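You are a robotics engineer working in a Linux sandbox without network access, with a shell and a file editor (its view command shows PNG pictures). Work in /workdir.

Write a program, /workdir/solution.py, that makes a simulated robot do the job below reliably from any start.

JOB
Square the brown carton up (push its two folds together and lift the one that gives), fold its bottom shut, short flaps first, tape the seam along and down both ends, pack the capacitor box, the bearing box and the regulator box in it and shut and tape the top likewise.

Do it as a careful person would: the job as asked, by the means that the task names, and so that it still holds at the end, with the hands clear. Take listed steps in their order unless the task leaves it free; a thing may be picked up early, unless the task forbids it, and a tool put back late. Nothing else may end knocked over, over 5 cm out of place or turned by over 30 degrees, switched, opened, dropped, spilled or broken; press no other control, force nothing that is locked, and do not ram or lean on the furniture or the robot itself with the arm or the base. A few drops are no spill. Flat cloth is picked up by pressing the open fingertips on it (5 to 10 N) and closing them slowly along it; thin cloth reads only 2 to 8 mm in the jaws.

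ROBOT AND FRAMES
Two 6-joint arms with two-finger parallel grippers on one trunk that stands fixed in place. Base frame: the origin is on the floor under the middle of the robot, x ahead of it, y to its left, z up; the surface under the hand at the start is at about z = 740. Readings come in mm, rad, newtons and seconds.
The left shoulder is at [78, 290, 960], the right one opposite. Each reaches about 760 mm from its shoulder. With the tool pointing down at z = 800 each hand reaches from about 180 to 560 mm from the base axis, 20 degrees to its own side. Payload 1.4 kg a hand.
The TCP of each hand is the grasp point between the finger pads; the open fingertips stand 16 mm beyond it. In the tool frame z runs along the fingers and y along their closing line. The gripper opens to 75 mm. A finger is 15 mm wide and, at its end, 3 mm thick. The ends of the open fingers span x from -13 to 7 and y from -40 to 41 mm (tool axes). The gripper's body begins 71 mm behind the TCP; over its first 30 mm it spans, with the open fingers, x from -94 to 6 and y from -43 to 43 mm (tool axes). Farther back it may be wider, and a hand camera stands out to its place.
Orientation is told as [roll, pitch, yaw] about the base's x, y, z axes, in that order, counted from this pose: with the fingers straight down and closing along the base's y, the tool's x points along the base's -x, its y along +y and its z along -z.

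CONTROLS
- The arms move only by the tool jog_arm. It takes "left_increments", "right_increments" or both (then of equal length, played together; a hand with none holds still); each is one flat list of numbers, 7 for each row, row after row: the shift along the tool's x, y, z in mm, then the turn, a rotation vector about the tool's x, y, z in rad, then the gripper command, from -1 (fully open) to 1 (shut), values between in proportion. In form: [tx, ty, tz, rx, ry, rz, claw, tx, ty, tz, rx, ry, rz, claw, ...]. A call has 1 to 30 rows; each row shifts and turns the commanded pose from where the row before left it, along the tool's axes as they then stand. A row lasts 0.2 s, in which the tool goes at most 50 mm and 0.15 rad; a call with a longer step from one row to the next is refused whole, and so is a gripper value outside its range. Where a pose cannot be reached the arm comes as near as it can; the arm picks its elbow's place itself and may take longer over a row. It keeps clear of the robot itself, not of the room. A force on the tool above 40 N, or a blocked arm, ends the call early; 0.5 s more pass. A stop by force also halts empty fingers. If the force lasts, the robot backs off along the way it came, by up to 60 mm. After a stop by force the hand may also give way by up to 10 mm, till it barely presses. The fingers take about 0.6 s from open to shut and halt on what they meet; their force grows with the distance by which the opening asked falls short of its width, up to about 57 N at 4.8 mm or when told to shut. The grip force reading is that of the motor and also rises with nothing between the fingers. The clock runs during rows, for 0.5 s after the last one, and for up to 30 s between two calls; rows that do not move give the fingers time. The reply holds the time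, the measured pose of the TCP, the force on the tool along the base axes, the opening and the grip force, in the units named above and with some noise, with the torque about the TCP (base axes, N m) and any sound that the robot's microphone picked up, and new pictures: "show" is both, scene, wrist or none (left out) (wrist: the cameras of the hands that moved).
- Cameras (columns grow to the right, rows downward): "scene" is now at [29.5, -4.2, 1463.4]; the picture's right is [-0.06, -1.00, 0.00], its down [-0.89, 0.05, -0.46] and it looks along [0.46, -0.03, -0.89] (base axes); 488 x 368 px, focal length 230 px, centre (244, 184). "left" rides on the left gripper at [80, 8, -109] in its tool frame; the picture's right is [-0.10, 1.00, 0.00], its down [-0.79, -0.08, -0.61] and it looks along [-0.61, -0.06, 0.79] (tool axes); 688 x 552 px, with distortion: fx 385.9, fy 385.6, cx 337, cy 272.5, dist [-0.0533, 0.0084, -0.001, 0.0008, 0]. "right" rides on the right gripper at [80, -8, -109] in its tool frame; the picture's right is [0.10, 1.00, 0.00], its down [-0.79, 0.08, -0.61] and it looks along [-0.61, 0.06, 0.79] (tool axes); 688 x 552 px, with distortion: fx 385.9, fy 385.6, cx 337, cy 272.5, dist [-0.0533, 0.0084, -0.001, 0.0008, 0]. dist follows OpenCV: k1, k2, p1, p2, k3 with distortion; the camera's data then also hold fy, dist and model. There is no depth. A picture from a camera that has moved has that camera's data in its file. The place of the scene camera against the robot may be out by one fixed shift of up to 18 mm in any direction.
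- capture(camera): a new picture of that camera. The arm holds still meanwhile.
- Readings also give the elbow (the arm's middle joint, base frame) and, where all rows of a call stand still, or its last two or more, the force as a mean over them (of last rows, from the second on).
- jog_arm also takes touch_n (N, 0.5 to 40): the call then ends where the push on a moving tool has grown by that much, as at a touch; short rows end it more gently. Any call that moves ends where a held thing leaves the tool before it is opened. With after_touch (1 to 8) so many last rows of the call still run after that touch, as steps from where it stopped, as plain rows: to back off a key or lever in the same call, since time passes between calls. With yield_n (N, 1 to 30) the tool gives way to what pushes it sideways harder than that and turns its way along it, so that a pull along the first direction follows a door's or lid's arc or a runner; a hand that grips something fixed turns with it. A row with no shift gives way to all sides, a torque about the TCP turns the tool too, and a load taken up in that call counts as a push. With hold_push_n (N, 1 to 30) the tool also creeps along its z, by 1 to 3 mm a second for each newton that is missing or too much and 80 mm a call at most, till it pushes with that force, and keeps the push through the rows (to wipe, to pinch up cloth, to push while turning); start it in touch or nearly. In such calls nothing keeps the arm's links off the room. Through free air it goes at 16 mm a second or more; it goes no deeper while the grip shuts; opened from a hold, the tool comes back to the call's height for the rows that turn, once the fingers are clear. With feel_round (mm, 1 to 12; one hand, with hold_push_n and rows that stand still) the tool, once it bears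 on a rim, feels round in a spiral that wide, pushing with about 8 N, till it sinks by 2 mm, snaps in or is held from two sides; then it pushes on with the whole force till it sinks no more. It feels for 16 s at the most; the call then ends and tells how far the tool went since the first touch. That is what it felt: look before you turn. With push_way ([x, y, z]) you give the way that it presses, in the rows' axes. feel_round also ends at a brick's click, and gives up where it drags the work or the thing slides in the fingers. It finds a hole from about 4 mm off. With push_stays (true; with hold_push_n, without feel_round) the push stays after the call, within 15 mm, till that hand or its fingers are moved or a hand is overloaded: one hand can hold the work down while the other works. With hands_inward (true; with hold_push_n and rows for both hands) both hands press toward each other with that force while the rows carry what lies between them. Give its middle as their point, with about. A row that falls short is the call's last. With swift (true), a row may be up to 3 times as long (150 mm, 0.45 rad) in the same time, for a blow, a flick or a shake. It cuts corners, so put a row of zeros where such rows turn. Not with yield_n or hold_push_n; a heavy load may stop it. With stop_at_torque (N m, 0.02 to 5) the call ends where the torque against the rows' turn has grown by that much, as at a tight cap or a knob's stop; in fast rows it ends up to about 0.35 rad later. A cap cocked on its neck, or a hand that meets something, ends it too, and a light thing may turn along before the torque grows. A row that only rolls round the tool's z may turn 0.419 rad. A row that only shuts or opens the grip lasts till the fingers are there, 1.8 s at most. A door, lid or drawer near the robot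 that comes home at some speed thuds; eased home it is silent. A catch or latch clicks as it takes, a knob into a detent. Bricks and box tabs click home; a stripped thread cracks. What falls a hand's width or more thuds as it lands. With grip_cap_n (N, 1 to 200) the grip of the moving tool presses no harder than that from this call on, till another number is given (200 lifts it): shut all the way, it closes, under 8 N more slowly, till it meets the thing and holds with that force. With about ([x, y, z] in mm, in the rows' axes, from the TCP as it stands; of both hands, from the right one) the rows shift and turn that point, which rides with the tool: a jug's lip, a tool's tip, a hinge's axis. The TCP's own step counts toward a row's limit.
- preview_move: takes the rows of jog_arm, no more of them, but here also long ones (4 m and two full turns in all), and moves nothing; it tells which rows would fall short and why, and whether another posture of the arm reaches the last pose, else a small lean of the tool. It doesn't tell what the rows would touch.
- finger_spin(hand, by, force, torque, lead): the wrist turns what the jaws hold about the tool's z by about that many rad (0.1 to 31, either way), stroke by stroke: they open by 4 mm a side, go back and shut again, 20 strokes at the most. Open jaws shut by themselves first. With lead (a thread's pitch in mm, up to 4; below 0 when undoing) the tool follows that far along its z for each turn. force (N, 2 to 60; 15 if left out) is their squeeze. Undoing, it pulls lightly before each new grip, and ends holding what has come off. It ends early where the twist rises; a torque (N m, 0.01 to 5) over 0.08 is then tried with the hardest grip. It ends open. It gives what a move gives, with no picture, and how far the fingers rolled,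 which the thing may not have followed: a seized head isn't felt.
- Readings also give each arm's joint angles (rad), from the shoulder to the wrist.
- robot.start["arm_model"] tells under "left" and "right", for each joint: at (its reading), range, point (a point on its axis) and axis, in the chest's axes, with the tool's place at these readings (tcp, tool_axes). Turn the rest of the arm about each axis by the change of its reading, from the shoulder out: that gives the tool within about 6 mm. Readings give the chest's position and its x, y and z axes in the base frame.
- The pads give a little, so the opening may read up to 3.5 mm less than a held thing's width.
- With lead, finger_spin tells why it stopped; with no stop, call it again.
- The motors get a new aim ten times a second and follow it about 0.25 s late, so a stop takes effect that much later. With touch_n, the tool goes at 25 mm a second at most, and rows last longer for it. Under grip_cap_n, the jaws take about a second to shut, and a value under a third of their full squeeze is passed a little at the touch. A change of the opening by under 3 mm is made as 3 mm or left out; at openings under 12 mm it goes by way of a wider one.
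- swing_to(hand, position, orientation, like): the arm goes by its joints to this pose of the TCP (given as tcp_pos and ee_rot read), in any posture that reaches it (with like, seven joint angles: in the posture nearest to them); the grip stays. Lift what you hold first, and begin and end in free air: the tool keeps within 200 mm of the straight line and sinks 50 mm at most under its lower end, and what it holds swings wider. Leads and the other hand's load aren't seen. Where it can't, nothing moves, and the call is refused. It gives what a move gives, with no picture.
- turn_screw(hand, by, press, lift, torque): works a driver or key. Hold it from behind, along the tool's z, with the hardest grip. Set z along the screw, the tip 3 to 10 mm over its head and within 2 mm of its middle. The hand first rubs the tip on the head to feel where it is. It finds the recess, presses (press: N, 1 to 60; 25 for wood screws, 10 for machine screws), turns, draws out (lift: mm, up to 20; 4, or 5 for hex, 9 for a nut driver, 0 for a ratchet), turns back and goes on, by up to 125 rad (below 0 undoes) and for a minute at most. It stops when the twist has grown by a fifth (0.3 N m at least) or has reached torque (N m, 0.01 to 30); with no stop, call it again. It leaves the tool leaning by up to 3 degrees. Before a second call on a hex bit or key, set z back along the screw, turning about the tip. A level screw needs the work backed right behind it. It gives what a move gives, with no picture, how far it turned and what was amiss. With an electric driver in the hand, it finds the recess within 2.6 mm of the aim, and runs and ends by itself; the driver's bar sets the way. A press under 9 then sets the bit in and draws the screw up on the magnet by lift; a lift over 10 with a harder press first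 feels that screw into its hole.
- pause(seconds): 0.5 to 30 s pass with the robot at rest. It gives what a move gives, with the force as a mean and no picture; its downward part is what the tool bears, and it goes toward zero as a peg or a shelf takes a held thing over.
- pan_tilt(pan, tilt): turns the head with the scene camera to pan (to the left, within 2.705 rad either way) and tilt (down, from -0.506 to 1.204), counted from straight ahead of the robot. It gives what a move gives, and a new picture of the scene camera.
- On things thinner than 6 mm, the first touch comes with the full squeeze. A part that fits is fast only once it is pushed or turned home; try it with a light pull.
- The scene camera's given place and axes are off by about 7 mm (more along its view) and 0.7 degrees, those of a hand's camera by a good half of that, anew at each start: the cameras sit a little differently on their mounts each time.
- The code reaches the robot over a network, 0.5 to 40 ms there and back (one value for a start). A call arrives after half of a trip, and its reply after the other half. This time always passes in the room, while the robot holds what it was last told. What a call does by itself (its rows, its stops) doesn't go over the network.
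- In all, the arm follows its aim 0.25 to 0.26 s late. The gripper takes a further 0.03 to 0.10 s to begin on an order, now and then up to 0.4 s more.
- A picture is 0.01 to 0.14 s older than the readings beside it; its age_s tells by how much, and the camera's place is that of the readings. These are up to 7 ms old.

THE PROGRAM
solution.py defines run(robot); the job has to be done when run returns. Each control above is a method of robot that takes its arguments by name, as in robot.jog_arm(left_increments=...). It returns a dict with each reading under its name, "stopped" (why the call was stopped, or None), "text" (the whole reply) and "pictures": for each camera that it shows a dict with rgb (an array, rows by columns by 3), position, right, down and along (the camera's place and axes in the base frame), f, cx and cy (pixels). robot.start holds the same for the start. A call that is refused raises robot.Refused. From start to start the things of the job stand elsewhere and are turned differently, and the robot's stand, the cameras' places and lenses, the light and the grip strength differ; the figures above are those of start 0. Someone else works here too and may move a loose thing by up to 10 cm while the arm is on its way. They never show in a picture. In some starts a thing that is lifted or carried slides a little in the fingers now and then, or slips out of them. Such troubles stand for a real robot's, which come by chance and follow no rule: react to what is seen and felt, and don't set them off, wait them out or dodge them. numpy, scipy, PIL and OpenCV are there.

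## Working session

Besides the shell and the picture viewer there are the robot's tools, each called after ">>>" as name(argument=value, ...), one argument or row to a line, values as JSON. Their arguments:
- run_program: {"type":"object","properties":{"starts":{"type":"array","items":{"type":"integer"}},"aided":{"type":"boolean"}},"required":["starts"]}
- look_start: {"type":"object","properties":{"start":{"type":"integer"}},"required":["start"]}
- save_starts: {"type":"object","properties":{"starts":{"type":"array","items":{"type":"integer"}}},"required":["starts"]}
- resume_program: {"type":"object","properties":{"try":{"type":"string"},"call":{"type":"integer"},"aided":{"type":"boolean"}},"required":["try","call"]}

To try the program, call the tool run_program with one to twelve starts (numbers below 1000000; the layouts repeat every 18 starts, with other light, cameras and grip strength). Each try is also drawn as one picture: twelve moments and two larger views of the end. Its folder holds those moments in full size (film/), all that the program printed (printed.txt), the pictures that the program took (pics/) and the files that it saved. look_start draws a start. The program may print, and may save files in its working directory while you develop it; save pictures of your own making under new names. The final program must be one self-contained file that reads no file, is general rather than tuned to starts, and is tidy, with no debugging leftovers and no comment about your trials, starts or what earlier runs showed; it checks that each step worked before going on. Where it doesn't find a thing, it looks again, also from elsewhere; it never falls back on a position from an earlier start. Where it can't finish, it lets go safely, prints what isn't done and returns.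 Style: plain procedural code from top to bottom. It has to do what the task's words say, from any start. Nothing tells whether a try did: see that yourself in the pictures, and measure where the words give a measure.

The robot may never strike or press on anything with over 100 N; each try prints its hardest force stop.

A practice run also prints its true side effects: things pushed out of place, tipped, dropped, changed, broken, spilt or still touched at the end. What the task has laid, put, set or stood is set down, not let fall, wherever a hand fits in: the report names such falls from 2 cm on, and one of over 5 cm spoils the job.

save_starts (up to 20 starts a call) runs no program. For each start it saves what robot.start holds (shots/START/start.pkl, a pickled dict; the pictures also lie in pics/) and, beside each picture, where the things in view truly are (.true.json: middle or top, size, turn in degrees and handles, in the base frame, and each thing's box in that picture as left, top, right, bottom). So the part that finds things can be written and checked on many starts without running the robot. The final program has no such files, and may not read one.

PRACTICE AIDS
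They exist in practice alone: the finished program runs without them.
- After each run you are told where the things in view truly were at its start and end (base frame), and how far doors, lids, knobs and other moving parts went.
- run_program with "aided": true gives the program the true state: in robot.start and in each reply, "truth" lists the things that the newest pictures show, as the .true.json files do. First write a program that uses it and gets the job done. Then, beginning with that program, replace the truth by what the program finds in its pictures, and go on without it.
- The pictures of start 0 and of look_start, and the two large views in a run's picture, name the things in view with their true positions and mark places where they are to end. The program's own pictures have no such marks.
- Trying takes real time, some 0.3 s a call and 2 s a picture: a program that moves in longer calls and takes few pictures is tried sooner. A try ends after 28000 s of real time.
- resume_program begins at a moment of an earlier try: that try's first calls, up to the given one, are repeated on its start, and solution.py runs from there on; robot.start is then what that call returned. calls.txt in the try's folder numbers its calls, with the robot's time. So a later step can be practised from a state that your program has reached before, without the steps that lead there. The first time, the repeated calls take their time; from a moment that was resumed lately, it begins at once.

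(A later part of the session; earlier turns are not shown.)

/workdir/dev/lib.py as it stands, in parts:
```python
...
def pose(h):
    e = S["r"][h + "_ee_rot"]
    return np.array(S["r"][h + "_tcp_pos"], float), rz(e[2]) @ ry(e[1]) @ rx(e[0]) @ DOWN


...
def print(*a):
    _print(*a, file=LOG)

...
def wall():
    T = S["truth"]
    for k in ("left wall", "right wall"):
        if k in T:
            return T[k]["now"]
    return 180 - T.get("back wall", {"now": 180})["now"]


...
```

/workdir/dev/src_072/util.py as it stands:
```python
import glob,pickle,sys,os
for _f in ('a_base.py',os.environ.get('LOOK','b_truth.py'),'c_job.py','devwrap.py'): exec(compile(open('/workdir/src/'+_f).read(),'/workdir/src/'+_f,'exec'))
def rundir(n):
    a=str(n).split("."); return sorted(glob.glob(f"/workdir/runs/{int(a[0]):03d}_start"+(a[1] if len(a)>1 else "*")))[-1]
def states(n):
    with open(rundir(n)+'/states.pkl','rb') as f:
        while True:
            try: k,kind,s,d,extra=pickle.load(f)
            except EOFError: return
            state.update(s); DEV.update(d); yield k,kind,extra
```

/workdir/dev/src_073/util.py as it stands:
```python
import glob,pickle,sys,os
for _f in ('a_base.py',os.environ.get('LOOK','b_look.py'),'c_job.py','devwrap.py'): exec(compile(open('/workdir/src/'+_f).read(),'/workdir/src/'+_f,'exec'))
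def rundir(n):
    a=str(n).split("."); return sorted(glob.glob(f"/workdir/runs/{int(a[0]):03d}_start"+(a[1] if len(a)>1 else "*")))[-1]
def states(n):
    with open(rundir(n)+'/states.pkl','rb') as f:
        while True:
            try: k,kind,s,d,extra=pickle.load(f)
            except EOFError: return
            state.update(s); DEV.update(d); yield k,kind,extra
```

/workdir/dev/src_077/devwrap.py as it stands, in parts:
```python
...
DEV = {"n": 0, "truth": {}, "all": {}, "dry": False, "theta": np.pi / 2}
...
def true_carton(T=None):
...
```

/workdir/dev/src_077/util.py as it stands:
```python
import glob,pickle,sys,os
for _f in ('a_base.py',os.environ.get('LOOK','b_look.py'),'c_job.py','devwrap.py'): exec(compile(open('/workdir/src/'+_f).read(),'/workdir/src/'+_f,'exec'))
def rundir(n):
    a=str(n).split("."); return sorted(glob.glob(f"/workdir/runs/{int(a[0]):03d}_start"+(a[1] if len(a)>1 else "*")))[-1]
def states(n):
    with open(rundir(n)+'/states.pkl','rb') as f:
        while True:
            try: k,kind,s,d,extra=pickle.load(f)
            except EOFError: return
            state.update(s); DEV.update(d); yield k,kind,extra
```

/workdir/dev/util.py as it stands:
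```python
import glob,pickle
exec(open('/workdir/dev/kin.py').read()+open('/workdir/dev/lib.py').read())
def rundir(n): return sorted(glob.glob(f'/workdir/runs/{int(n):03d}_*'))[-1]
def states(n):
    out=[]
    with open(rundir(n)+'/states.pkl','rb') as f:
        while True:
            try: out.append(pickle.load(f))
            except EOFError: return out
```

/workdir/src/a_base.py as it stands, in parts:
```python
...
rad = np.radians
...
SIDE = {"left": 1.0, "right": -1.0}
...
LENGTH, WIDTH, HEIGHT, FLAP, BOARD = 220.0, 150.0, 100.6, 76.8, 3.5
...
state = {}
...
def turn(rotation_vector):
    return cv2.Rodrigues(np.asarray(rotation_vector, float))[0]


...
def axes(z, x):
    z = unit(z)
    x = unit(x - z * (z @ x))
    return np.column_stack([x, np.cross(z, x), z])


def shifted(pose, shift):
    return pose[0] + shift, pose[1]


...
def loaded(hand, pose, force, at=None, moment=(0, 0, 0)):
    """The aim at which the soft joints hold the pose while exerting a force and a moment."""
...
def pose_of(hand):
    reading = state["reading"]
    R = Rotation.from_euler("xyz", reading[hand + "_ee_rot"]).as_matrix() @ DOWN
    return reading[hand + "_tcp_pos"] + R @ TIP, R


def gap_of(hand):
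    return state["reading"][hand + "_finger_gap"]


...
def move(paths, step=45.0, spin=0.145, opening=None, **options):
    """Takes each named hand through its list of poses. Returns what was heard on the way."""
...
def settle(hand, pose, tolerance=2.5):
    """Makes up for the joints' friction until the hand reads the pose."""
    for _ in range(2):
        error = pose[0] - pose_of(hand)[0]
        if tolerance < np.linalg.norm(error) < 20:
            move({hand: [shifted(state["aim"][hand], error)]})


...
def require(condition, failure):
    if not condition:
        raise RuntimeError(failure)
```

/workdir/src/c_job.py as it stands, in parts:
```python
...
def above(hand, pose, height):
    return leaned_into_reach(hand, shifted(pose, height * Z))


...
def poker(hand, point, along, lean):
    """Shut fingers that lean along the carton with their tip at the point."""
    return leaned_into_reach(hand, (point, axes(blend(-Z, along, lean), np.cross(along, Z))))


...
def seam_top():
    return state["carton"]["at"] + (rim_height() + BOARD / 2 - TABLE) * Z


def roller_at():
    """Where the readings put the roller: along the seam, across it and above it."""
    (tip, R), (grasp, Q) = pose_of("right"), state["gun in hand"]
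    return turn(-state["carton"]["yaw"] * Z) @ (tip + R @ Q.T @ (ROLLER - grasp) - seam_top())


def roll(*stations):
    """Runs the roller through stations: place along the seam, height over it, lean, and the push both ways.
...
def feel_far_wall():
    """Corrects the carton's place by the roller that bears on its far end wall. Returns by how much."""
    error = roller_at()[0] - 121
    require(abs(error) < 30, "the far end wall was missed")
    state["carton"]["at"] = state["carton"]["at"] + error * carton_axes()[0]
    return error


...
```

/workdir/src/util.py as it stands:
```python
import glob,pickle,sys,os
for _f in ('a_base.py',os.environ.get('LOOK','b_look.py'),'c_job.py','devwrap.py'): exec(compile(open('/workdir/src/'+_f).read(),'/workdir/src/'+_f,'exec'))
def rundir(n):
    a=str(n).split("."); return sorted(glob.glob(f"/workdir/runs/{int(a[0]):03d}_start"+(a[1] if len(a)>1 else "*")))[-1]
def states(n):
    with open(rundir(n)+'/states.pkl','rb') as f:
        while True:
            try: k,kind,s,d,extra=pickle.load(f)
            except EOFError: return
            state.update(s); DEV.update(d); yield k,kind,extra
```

```bash
cd /workdir/src; ../l 080.48 | grep -E 'offset carton left' | tail -5; ../l 080.49 | awk '$1>=316 && $1<=336' | cut -c1-150; cat > /tmp/a.py <<'E'
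exec(open('/workdir/src/util.py').read())
for run,a,b in (('80.44',299,304),('80.48',269,275),('80.49',263,269)):
  for k,kind,extra in states(run):
    if a<=k<=b and kind=='jog_arm':
        c,C,th=true_carton(DEV['all'])
        print(run,k,c.round(),np.degrees(np.arcsin(C[2])).round(),[(C.T@(pose_of(h)[0]-c)).round() for h in SIDE],[np.round(state['reading'][h+'_ft_force']) for h in SIDE])
for run,a,b in (('80.50',37,41),):
  for k,kind,extra in states(run):
    if a<=k<=b and kind!='step':
        t=DEV['all']['regulator box']; p,R=pose_of('left')
        print(run,k,kind,p.round(),state['aim']['left'][0].round(),R[:,2].round(2)*10,R[:,1].round(2)*10,'gap',gap_of('left'),np.round(state['reading']['left_ft_force']),t['centre'],t['yaw'],t.get('tilt'), state['boxes']['regulator box'][0].round(),np.degrees(state['boxes']['regulator box'][1]).round())
E
python3 /tmp/a.py; cd ../runs;  python3 -c "
import cv2,numpy as np
f=['080_start48/c0354_left.png','080_start50/c0039_left.png','080_start50/c0053_left.png']
I=[cv2.resize(cv2.imread(x),(459,368)) for x in f]
cv2.imwrite('../pics/s.png',np.hstack(I))"
```

```text
 299 offset carton left [-0 1 -4] [1 2 1] 0.67 [358 -24]
 327 offset carton left [-1 2 -4] [2 2 2] 0.61 [358 -24]
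 354 offset carton left [-0 2 -6] [2 1 2] 0.38 [358 -24]
 377 offset carton left [-1 2 -5] [2 1 1] 0.38 [358 -24]
 400 offset carton left [-2 2 -5] [2 1 1] 0.38 [358 -24]
 318 offset carton left [3 -3 -1] [-3 -1 -0] 0.67 [368 -26]
 323 down [4.5 -6.7 9.5] | w=87 br=94 [368 -26 792] yaw -71 cap [-5 -28 -54] 0/3 bea [-5 -25 4] 1/1
 330 spread | w=87 br=94 [376 -22 792] yaw -76 cap [-5 -28 -57] -0/3 bea [-3 -34 45] -6/0
 334 == pack the regulator box t=511 real=625 | w=87 [376 -22 792] yaw -76 cap [-5 -28 -58] -0/3 bea [-5 -35 47] -3/0
80.44 300 [432. -90. 867.] [  7. -82.  -5.] [array([-150.,   -3.,  -35.]), array([127.,  24.,  -5.])] [array([0., 0., 1.]), array([1., 0., 1.])]
80.44 302 [434. -93. 867.] [  6. -82.  -5.] [array([-128.,    3.,  -38.]), array([ 96.,  27., -14.])] [array([-2.,  9.,  0.]), array([-1., -8., -0.])]
80.44 303 [452. -93. 867.] [  7. -80.  -8.] [array([-155.,   -5.,   -5.]), array([119.,  17.,   1.])] [array([ 3., -1.,  0.]), array([-5.,  1., -0.])]
80.44 304 [452. -93. 867.] [  7. -80.  -8.] [array([-474., -167., -140.]), array([ 436.,  -53., -256.])] [array([2., 0., 1.]), array([ 2., -2.,  2.])]
80.48 270 [438. -91. 866.] [ -2. -87.   1.] [array([-147.,   12.,  -43.]), array([133.,   6., -20.])] [array([1., 1., 0.]), array([ 0., -0.,  1.])]
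80.48 272 [440. -93. 866.] [ -2. -87.   1.] [array([-123.,   14.,  -46.]), array([102.,  12., -28.])] [array([-3.,  9., -0.]), array([ 4., -9., -0.])]
80.48 273 [447. -95. 830.] [  2. -15. -75.] [array([-151.,    2.,  -34.]), array([122., -14., -26.])] [array([ 4., -1., -1.]), array([-4.,  2., -0.])]
80.48 274 [447. -95. 830.] [  2. -15. -75.] [array([-473.,   99., -224.]), array([ 447.,  157., -201.])] [array([ 1., -0.,  1.]), array([ 0., -0., -0.])]
80.49 264 [432. -85. 867.] [  6. -84.  -2.] [array([-153.,   -6.,  -42.]), array([125.,  23., -16.])] [array([0., 0., 1.]), array([-1.,  0.,  0.])]
80.49 266 [433. -84. 867.] [  6. -84.  -2.] [array([-120.,   -2.,  -45.]), array([ 95.,  25., -22.])] [array([-3.,  8.,  0.]), array([ 4., -7.,  1.])]
80.49 267 [462. -83. 820.] [  9.  -6. -79.] [array([-145.,    3.,  -61.]), array([125.,  27., -30.])] [array([-0., -1.,  1.]), array([-4.,  2.,  1.])]
80.49 268 [462. -83. 820.] [  9.  -6. -79.] [array([-457.,   49., -262.]), array([ 431.,  282., -147.])] [array([ 3., -0.,  1.]), array([ 2., -2.,  1.])]
80.50 37 capture [ 321.  395. 1002.] [ 318.  394. 1000.] [ 2.8  1.1 -9.5] [-3.4  9.4  0. ] gap 14.6 [4. 0. 1.] [545.0, 21.0, 762.0] -140.0 0 [621. -19. 740.] 39.0
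80.50 38 jog_arm [549.  23. 832.] [ 318.  394. 1000.] [ 5.   4.  -7.7] [ 6.4 -7.6  0.2] gap 74.8 [ 2. -4.  0.] [545.0, 21.0, 762.0] -140.0 0 [546.  23. 740.] 40.0
80.50 39 capture [549.  23. 832.] [548.  25. 822.] [ 5.   4.  -7.7] [ 6.4 -7.6  0.2] gap 74.8 [ 2. -4.  0.] [545.0, 21.0, 762.0] -140.0 0 [546.  23. 740.] 40.0
80.50 40 jog_arm [544.  12. 780.] [548.  25. 822.] [ 3.1  1.7 -9.3] [ 5.2 -8.5  0.2] gap 74.8 [-3.  3.  1.] [545.0, 21.0, 762.0] -140.0 0 [542.  17. 740.] 43.0
80.50 41 jog_arm [542.  14. 776.] [541.  17. 767.] [ 3.1  1.7 -9.4] [ 5.2 -8.6  0.1] gap 74.8 [-1. -0.  1.] [545.0, 21.0, 762.0] -140.0 0 [542.  17. 740.] 43.0
```

View /workdir/pics/s.png

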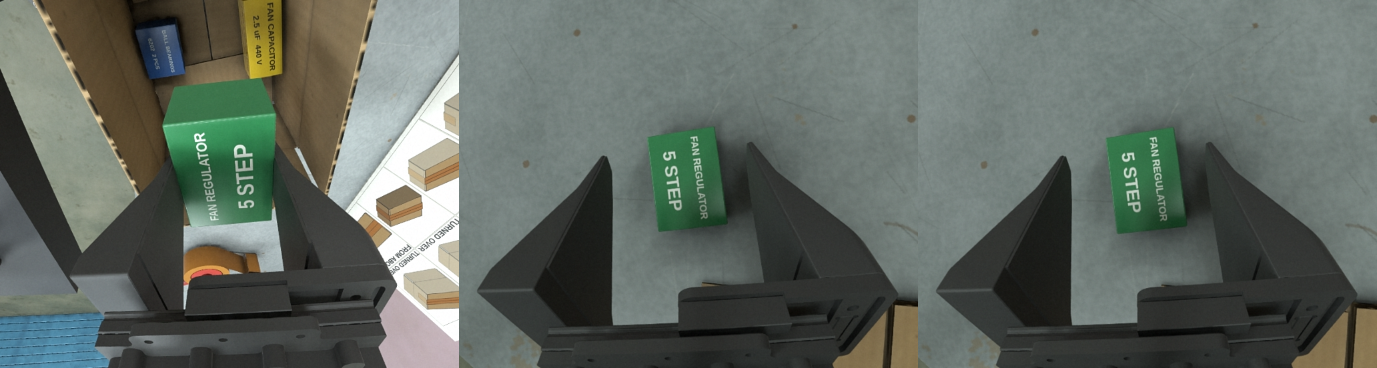

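```bash
cd /workdir/src; ./sub a_base.py <<'E'
    """Makes up for the joints' friction until the hand reads the pose."""
...
            move({hand: [shifted(state["aim"][hand], error)]})
===>
    """Makes up for the joints' friction until the hand reads the pose, or something is in its way."""
    limit = 20
    while tolerance < np.linalg.norm(pose[0] - pose_of(hand)[0]) < limit:
        error = pose[0] - pose_of(hand)[0]
        move({hand: [shifted(state["aim"][hand], error)]})
        limit = 0.8 * np.linalg.norm(error)
E
./sub b_look.py <<'E'
    require(share > 0.4 and np.linalg.norm(shift) < limit
===>
    require(share > (0.2 if hand in state["holding"] else 0.4) and np.linalg.norm(shift) < limit
E
./sub c_job.py <<'E'
    require(pose_of("left")[0][2] < pose[0][2] + 13, f"the fingers came down on the {name}")
    settle("left", pose, 4)
===>
    settle("left", pose, 4)
=====
        along = turn(yaw * Z) @ X
        return {hand: loaded(hand, poker(hand, middle - side * (LENGTH / 2 + BOARD + spare) * along + rise * Z, along, side * 38),
                             side * force * along) for hand, side in SIDE.items()}
===>
        along, aims = turn(yaw * Z) @ X, {}
        for hand, side in SIDE.items():
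            tip = middle - side * (LENGTH / 2 + BOARD + spare) * along + rise * Z
            aims[hand] = loaded(hand, poker(hand, tip, turn(side * twist * Z) @ along, side * 38), side * force * along)
        return aims
=====
def lead_carton(path, step):
===>
def lead_carton(path, step, twist=0.0):
=====
((-35, 111), (-35, 180), (-5, 180), (5, 120))], 10)
===>
((-40, 111), (-40, 190), (-5, 190), (0, 125))], 10, rad(14))
=====
    spot, R = seam_top() - 40 * along, axes(along - Z, -along)
===>
    spot = seam_top() - 40 * along
    R = above("left", (spot, axes(along - Z, -along)), 70)[1]
=====
    """Corrects the carton's place by the roller that bears on its far end wall. Returns by how much."""
===>
    """Corrects the carton's place by the roller that bears on its far end wall."""
=====
    return error


def start_tape():
===>


def start_tape():
=====
    roll((155, -55, -10, 0, 0))
...
    require(roller_at()[0] < 95, "the roller caught on the carton's edge")
===>
    roll((155, -60, -10, 0, 0))
    roll((135, -60, -10, 0, 0), (120, -60, -10, -3.5, 0))
    feel_far_wall()
    roll((121, -60, -10, -4, 0), (121, -50, -10, -4, 0), (121, -40, -10, -4, 0))
    feel_far_wall()
    heard = roll((121, -30, -9, -4, 0), (121, -20, -7, -4, 0))

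    # The roller climbs in small steps till it slips in over the corner.
    for height in range(-12, 40, 6):
        heard += roll((114, height, -4, -2.5, 0))
        if roller_at()[0] < 111:
            break
    require("rip" in heard, "the tape did not take")
    level = roller_at()[2]
    heard += roll((104, level, -3, 0, 0), (104, level - 3, -3, 0, 5))
    level = roller_at()[2]
    heard += roll((85, level, -2, -1, 6), (70, level, -1, -1, 6))
    require(roller_at()[0] < 95, "the roller caught on the carton's edge")
E
./mk; ../l 080.44 | grep ==; ../l 080.45 | grep '== tape'
```

```text
clear the work place/lyi {'leaf': (7, 4, 'left')}
square the carton up/lyi {'table': (-13, 30, 'left')}
stand the carton bottom up/lyi {'pole': (-2, 33, 'right')}
fold the near long flap of the bottom/inv {'pole': (35, 109, 'left')}
tape the bottom/inv {'reach': (-41, 158, 'right[ 1.   0.8  2.9 -1.9  2.3 -1.1]'), 'pole': (-8, 158, 'right'), 'arms': (33, 157, '(50, 82)')}
lay the tape gun down after the bottom/inv {'guncarton': (31, 181, 'right')}
slide the carton back after the bottom/inv {'reach': (2, 189, 'right[-0.2  0.8  1.1  1.5  0.9 -0.8]')}
stand the carton upright/lyi {'pole': (15, 197, 'right')}
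fold the near long flap of the top/upr {'pole': (34, 320, 'left')}
tape the top/upr {'reach': (-88, 371, 'right[ 0.3  1.   3.1 -2.4  1.6 -0.8]'), 'pole': (-18, 356, 'right'), 'arms': (29, 364, '(54, 82)')}
slide the carton back after the top/upr {'reach': (3, 396, 'right[-0.2  1.   1.   1.5  1.  -0.8]'), 'leaf': (24, 396, 'right')}
dry end 404 calls 667 s 
 0 == find the things t=0 real=0 | w=2 [522 -266 746] yaw -103
 13 == clear the work place t=14 real=13 | w=2 [522 -267 746] yaw -103
 43 == square the carton up t=61 real=57 | w=2 [522 -267 746] yaw -103
 60 == stand the carton bottom up t=100 real=93 | w=75 [415 -87 817] yaw -94
 71 == fold the short flaps of the bottom t=122 real=109 | w=72 [360 -123 866] yaw -88
 132 == take the tape gun for the bottom t=198 real=200 | w=87 bl=93 [376 -17 866] yaw -90
 149 == fold the far long flap of the bottom t=231 real=232 | w=87 bl=93 br=88 [376 -17 866] yaw -90
 160 == fold the near long flap of the bottom t=256 real=281 | w=87 bb=46 bl=88 br=89 [411 -189 866] yaw -83
 171 == tape the bottom t=280 real=328 | w=87 bb=46 bf=43 bl=89 br=89 [392 -270 866] yaw -56
 284 == lay the tape gun down after the bottom t=430 real=585 | w=88 bb=90 bf=90 bl=90 br=90 tf=2 [389 -272 866] yaw -56
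 291 == slide the carton back after the bottom t=446 real=600 | w=88 bb=90 bf=90 bl=90 br=90 tf=2 [389 -272 866] yaw -56
 298 == lay the carton on its side t=462 real=613 | w=88 bl=90 [440 -74 866] yaw -89
 198 == tape the bottom t=314 real=381 | w=87 bb=44 bf=45 bl=100 br=89 [417 -263 866] yaw -54
```

```bash
cd /workdir/src; NODRY=1 ./mk 99 080.44 171
```

```text
(no output)
```

>>> resume_program(
  try="080_start44",
  call=171,
  aided=true,
)

```text
start 44: the program ran to its end; ended at 886 s after 442 calls; force stops 0; side effects: pk gun is still touched; picture: runs/081_start44/film.png
truly, at the start (base frame, mm): brown carton middle [539.0, -193.0, 742.0], turned -103.0 degrees; capacitor box middle [351.0, -29.0, 758.0], turned 142.0 degrees; brown carton inside top [496.0, -183.0, 818.0], turned -103.0 degrees; bearing box middle [372.0, 69.0, 754.0], turned 58.0 degrees; regulator box middle [543.0, 102.0, 762.0], turned -100.0 degrees; brown carton front bottom flap middle [453.0, -173.0, 742.0], turned to 0.0 degrees (shut 90.0, open 0.0); brown carton back bottom flap middle [418.0, -319.0, 751.0], turned to 0.0 degrees (shut 90.0, open 0.0); brown carton left bottom flap middle [464.0, -140.0, 748.0], turned to 0.0 degrees (shut 90.0, open 0.0); brown carton right bottom flap middle [414.0, -354.0, 744.0], turned to -0.0 degrees (shut 90.0, open 0.0); brown carton back wall middle [505.0, -339.0, 751.0], turned to 178.0 degrees (shut 90.0, open 0.0); brown carton left wall middle [547.0, -159.0, 748.0], turned to 2.0 degrees (shut 90.0, open 0.0)
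truly, at the end (base frame, mm): brown carton middle [454.0, -227.0, 792.0], turned -59.0 degrees; red tape gun middle [458.0, -534.0, 947.0], turned 58.0 degrees; brown carton right wall middle [447.0, -366.0, 792.0], turned to 87.4 degrees (shut 90.0, open 0.0); brown carton back top flap middle [358.0, -292.0, 843.0], turned to 90.3 degrees (shut 90.0, open 0.0); brown carton front top flap middle [421.0, -247.0, 843.0], turned to 90.3 degrees (shut 90.0, open 0.0); brown carton back wall middle [326.0, -312.0, 792.0], turned to 92.6 degrees (shut 90.0, open 0.0); brown carton left top flap middle [353.0, -206.0, 839.0], turned to 90.0 degrees (shut 90.0, open 0.0); brown carton left wall middle [332.0, -174.0, 792.0], turned to 87.4 degrees (shut 90.0, open 0.0)
truly, parts that move: brown carton front bottom flap turns from 90 (shut) to 0 (open) degrees: 0 at the start, -9.5 to 90.3 on the way, 90 at the end; brown carton back bottom flap turns from 90 (shut) to 0 (open) degrees: 0 at the start, -2.2 to 90.3 on the way, 90.1 at the end; brown carton left bottom flap turns from 90 (shut) to 0 (open) degrees: 0 at the start, 0 to 169.6 on the way, 89.8 at the end; brown carton right bottom flap turns from 90 (shut) to 0 (open) degrees: -0 at the start, -0.3 to 153.6 on the way, 89.7 at the end; brown carton back wall turns from 90 (shut) to 0 (open) degrees: 178 at the start, 45 to 178 on the way, 92.6 at the end; brown carton left wall turns from 90 (shut) to 0 (open) degrees: 2 at the start, 2 to 135 on the way, 87.4 at the end; brown carton back top flap turns from 90 (shut) to 0 (open) degrees: 0 at the start, -8.7 to 90.3 on the way, 90.3 at the end; brown carton front top flap turns from 90 (shut) to 0 (open) degrees: 0 at the start, -2 to 90.3 on the way,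 90.3 at the end
```

```bash
cd /workdir/src; ../s; ./rl 081 175 205
```

```text
#### 081_start44
 171 == tape the bottom t=280 real=0 | w=87 bb=46 bf=43 bl=89 br=89 [392 -270 866] yaw -56
 ## 217 ['heard: snap']
 224 tape [31 31 30 32 30 30 29 28 28 30 47 25 25] [387 -273]
 417 == tape the top t=645 real=472 | w=88 tb=41 tf=48 tl=89 tr=89 [388 -267 792] yaw -59
 ## 434 ['heard: snap, rip']
 ## 469 ['heard: snap, rip']
 ## 470 ['heard: snap']
 477 tape [29 29 29 29 30 30 28 29 28 29 25 15 10] [388 -267]
 477 !! the tape does not run from end to end | w=87 tb=90 tf=90 tl=90 tr=90 [388 -267 792] yaw -59
 ## 502 ['heard: snap, rip']
 ## 536 ['heard: snap, rip']
 ## 537 ['heard: snap']
 544 tape [30 30 29 30 30 29 29 28 27 29 27 15 13] [388 -267]
 544 !! the tape does not run from end to end | w=87 tb=90 tf=90 tl=90 [388 -267 792] yaw -59
 ## 568 ['heard: snap, rip']
 ## 604 ['heard: snap, rip']
 ## 605 ['heard: snap']
 613 tape [30 30 29 29 29 30 29 29 28 29 28 16 14] [390 -270]
 613 !! the tape does not run from end to end | w=87 tb=90 tf=90 tl=90 [390 -270 792] yaw -59
require:301 < tape_seam:1356 < attempt:1472 RuntimeError('the tape does not run from end to end')
 613 failed | w=87 tb=90 tf=90 tl=90 [390 -270 792] yaw -59
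 183 [155 -60 -10 0 0] [0 -1 -3] [387 -273] r [160 6 -55] -10 t [162 4 -51]
 184 [120 -60 -10 -4 0] [0 -2 -6] [387 -273] r [123 7 -55] -10 t [126 6 -50]
 185 [121 -40 -10 -4 0] [0 -2 -2] rip [387 -273] r [122 6 -46] -10 t [126 3 -42]
 186 [121 -40 -10 -4 0] [0 -3 -1] riprip [387 -273] r [122 6 -40] -10 t [126 3 -36]
 187 [121 -20 -7 -4 0] [0 -3 -2] rip [387 -273] r [122 6 -18] -7 t [127 3 -12]
 188 [114 -12 -4 -2 0] [0 -4 -8] [387 -273] r [119 6 -3] -3 t [120 5 4]
 189 [114 -12 -4 -2 0] [0 -5 -14] [387 -273] r [119 7 -3] -3 t [122 5 4]
 190 [114 -12 -4 -2 0] [0 -7 -15] rip [387 -273] r [123 8 -10] -2 t [126 5 -2]
 191 [114 -6 -4 -2 0] [0 -6 -11] [387 -273] r [123 4 -11] -2 t [127 2 -4]
 192 [114 -6 -4 -2 0] [0 -5 -8] [387 -273] r [122 4 -8] -2 t [125 1 -1]
 193 [114 0 -4 -2 0] [0 -4 -8] [387 -273] r [117 2 1] -3 t [120 0 8]
 194 [114 6 -4 -2 0] [0 -1 -8] [387 -273] r [84 1 6] -9 t [85 1 12]
 195 [104 3 -3 0 5] [0 -2 -8] rip [387 -273] r [109 8 3] -2 t [107 7 12]
 196 [70 3 -1 -1 6] [0 -4 -8] rip [387 -273] r [78 7 3] 0 t [78 6 12]
 197 [35 3 0 -1 10] [0 -2 -8] rip [387 -273] r [45 3 1] 2 t [46 4 12]
 201 [0 3 4 -1 5] [0 -2 -8] rip [387 -273] r [-4 6 1] 3 t [-6 8 13]
 202 [-30 3 9 -1 5] [0 -2 -8] rip [387 -273] r [-36 4 -1] 8 t [-40 10 13]
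 203 [-52 3 14 -0 5] [0 -0 -8] rip [387 -273] r [-55 4 -2] 14 t [-61 10 13]
 204 [-58 3 28 0 5] [0 -1 -8] [387 -273] r [-59 7 -1] 27 t [-73 10 13]
 205 [-63 3 41 0 5] [0 -3 -8] rip [387 -273] r [-63 9 4] 40 t [-83 8 13]
```

```bash
cd /workdir/src; ./rl 081 428 443;  ./rl 081 460 471; ls ../runs/081_start44/film
```

```text
 429 [155 -60 -10 0 0] [-2 -2 -10] [388 -267] r [161 10 -46] -9 t [149 7 -38]
 430 [155 -60 -10 0 0] [-3 -3 -13] [388 -267] r [158 8 -56] -9 t [145 4 -47]
 431 [120 -60 -10 -4 0] [-3 -3 -9] rip [388 -267] r [135 6 -66] -8 t [126 1 -58]
 432 [120 -60 -10 -4 0] [-3 -3 -5] rip [388 -267] r [136 7 -66] -7 t [126 1 -57]
 433 [120 -60 -10 -4 0] [-3 -3 -2] rip [388 -267] r [135 6 -64] -7 t [126 1 -56]
 434 [121 -40 -10 -4 0] [-3 -3 -1] snap, rip [388 -267] r [135 6 -42] -9 t [127 2 -34]
 435 [121 -20 -7 -4 0] [-3 -3 -3] rip [388 -267] r [135 7 -18] -7 t [128 3 -10]
 436 [114 -12 -4 -2 0] [-3 -4 -8] [388 -267] r [134 8 -6] -2 t [125 4 2]
 437 [114 -12 -4 -2 0] [-3 -6 -11] [388 -267] r [135 9 -7] -2 t [125 4 1]
 438 [114 -12 -4 -2 0] [-3 -7 -12] [388 -267] r [137 8 -11] -2 t [126 6 -2]
 439 [114 -6 -4 -2 0] [-3 -7 -8] [388 -267] r [137 6 -12] -2 t [129 3 -4]
 440 [114 -6 -4 -2 0] [-3 -6 -5] [388 -267] r [136 5 -10] -2 t [125 2 -2]
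 441 [114 0 -4 -2 0] [-3 -4 -5] [388 -267] r [130 4 0] -3 t [121 -0 8]
 442 [114 6 -4 -2 0] [-3 1 -4] [388 -267] r [95 -1 4] -9 t [84 -3 12]
 443 [114 6 -4 -2 0] [-3 4 -4] [388 -267] r [88 2 6] -10 t [77 -1 14]
 460 [-78 20 54 0 4] [-3 3 -4] [388 -267] r [-66 1 19] 54 t [-94 -3 13]
 461 [-86 20 54 0 4] [-3 4 -4] rip [388 -267] r [-70 3 19] 54 t [-95 -3 14]
 462 [-94 20 54 0 4] [-3 2 -4] [388 -267] r [-82 6 18] 54 t [-108 1 12]
 463 [-102 20 54 0 4] [-3 1 -4] [388 -267] r [-97 6 8] 52 t [-127 3 0]
 464 [-110 -9 60 0 0] [2 -1 -5] [388 -267] r [-102 6 -8] 59 t [-129 -1 -18]
 465 [-110 -9 60 0 0] [4 -2 -5] rip [388 -267] r [-99 5 -10] 59 t [-126 -1 -20]
 466 [-111 -9 60 3 0] [4 -1 -5] [388 -267] r [-96 3 -9] 59 t [-128 -3 -22]
 467 [-108 -15 60 5 0] [4 -2 -7] rip [388 -267] r [-95 4 -12] 59 t [-126 -1 -24]
 468 [-107 -28 60 5 0] [4 -2 -7] rip [388 -267] r [-95 4 -29] 59 t [-127 -1 -42]
 469 [-107 -42 60 5 0] [4 -2 -7] snap, rip [388 -267] r [-95 4 -43] 59 t [-125 -1 -55]
 470 [-109 -48 44 4 0] [4 -3 -6] snap [388 -267] r [-95 5 -49] 44 t [-129 3 -52]
 471 [-144 50 25 0 0] [2 -5 -7] [388 -267] r [-127 5 50] 25 t [-159 7 57]
00_0s.png
01_107s.png
02_280s.png
03_403s.png
04_485s.png
05_544s.png
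06_599s.png
07_656s.png
08_727s.png
09_801s.png
10_823s.png
11_886s.png
```

View /workdir/runs/081_start44/film.png

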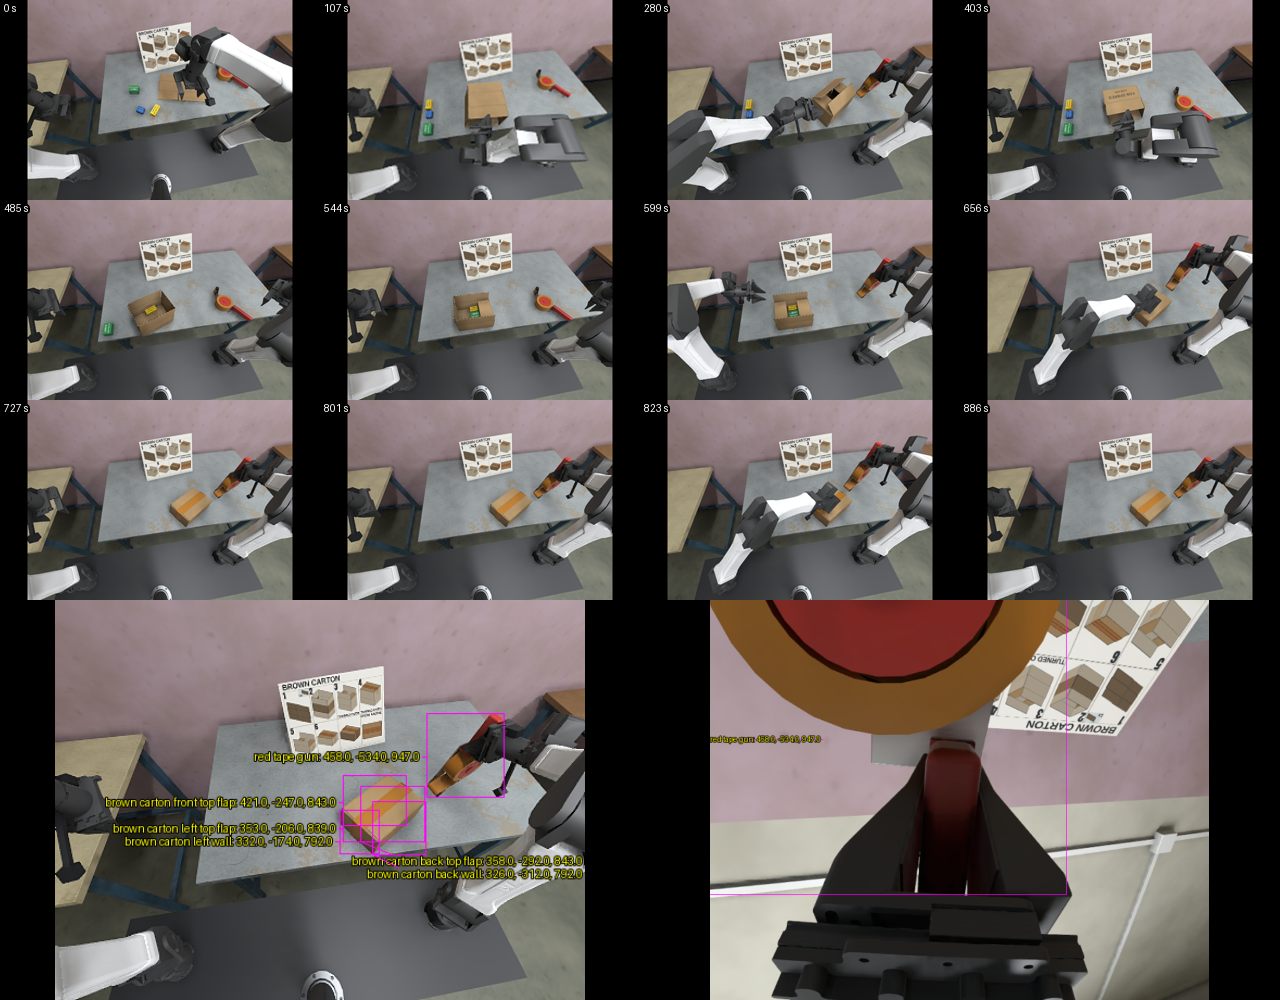

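```bash
cd /workdir/src; ./sub c_job.py <<'E'
    roll((155, -60, -10, 0, 0))
...
(121, -40, -10, -4, 0))
===>
    roll((155, -58, -10, 0, 0))
    roll((135, -58, -10, 0, 0), (120, -58, -10, -3.5, 0))
    feel_far_wall()
    roll((121, -58, -10, -4, 0), (121, -50, -10, -4, 0), (121, -40, -10, -4, 0))
=====
        heard += roll((114, height, -4, -2.5, 0))
===>
        heard += roll((117 - height / 3, height, -4, -1.8, 0))
=====
    for depth, push in ((29, 3), (35, 5), (48, 5), (62, 5)):
        heard += roll((roller_at()[0] + 2, level - depth, 60, push, 0))
===>
    for depth, push in ((29, 3), (35, 5), (46, 5)):
        heard += roll((roller_at()[0] + 2, level - depth, 60, push, 0))
    roll((roller_at()[0] + 2, level - 58, 60, 5, 0))
E
NODRY=1 ./mk; cat > ../s <<'E'
#!/bin/bash
/workdir/l $1 | grep -E '^####|!!|##|Error|failed| tape \[|== (end|put)| v ' | grep -v -E "v carton|left the tool|'heard: rip, rip'|'heard: snap'" | cut -c1-190 | awk '{k=$2 $3 $5; if (k!=p || $2!="v") print; p=k}'
E
```

```text
(no output)
```

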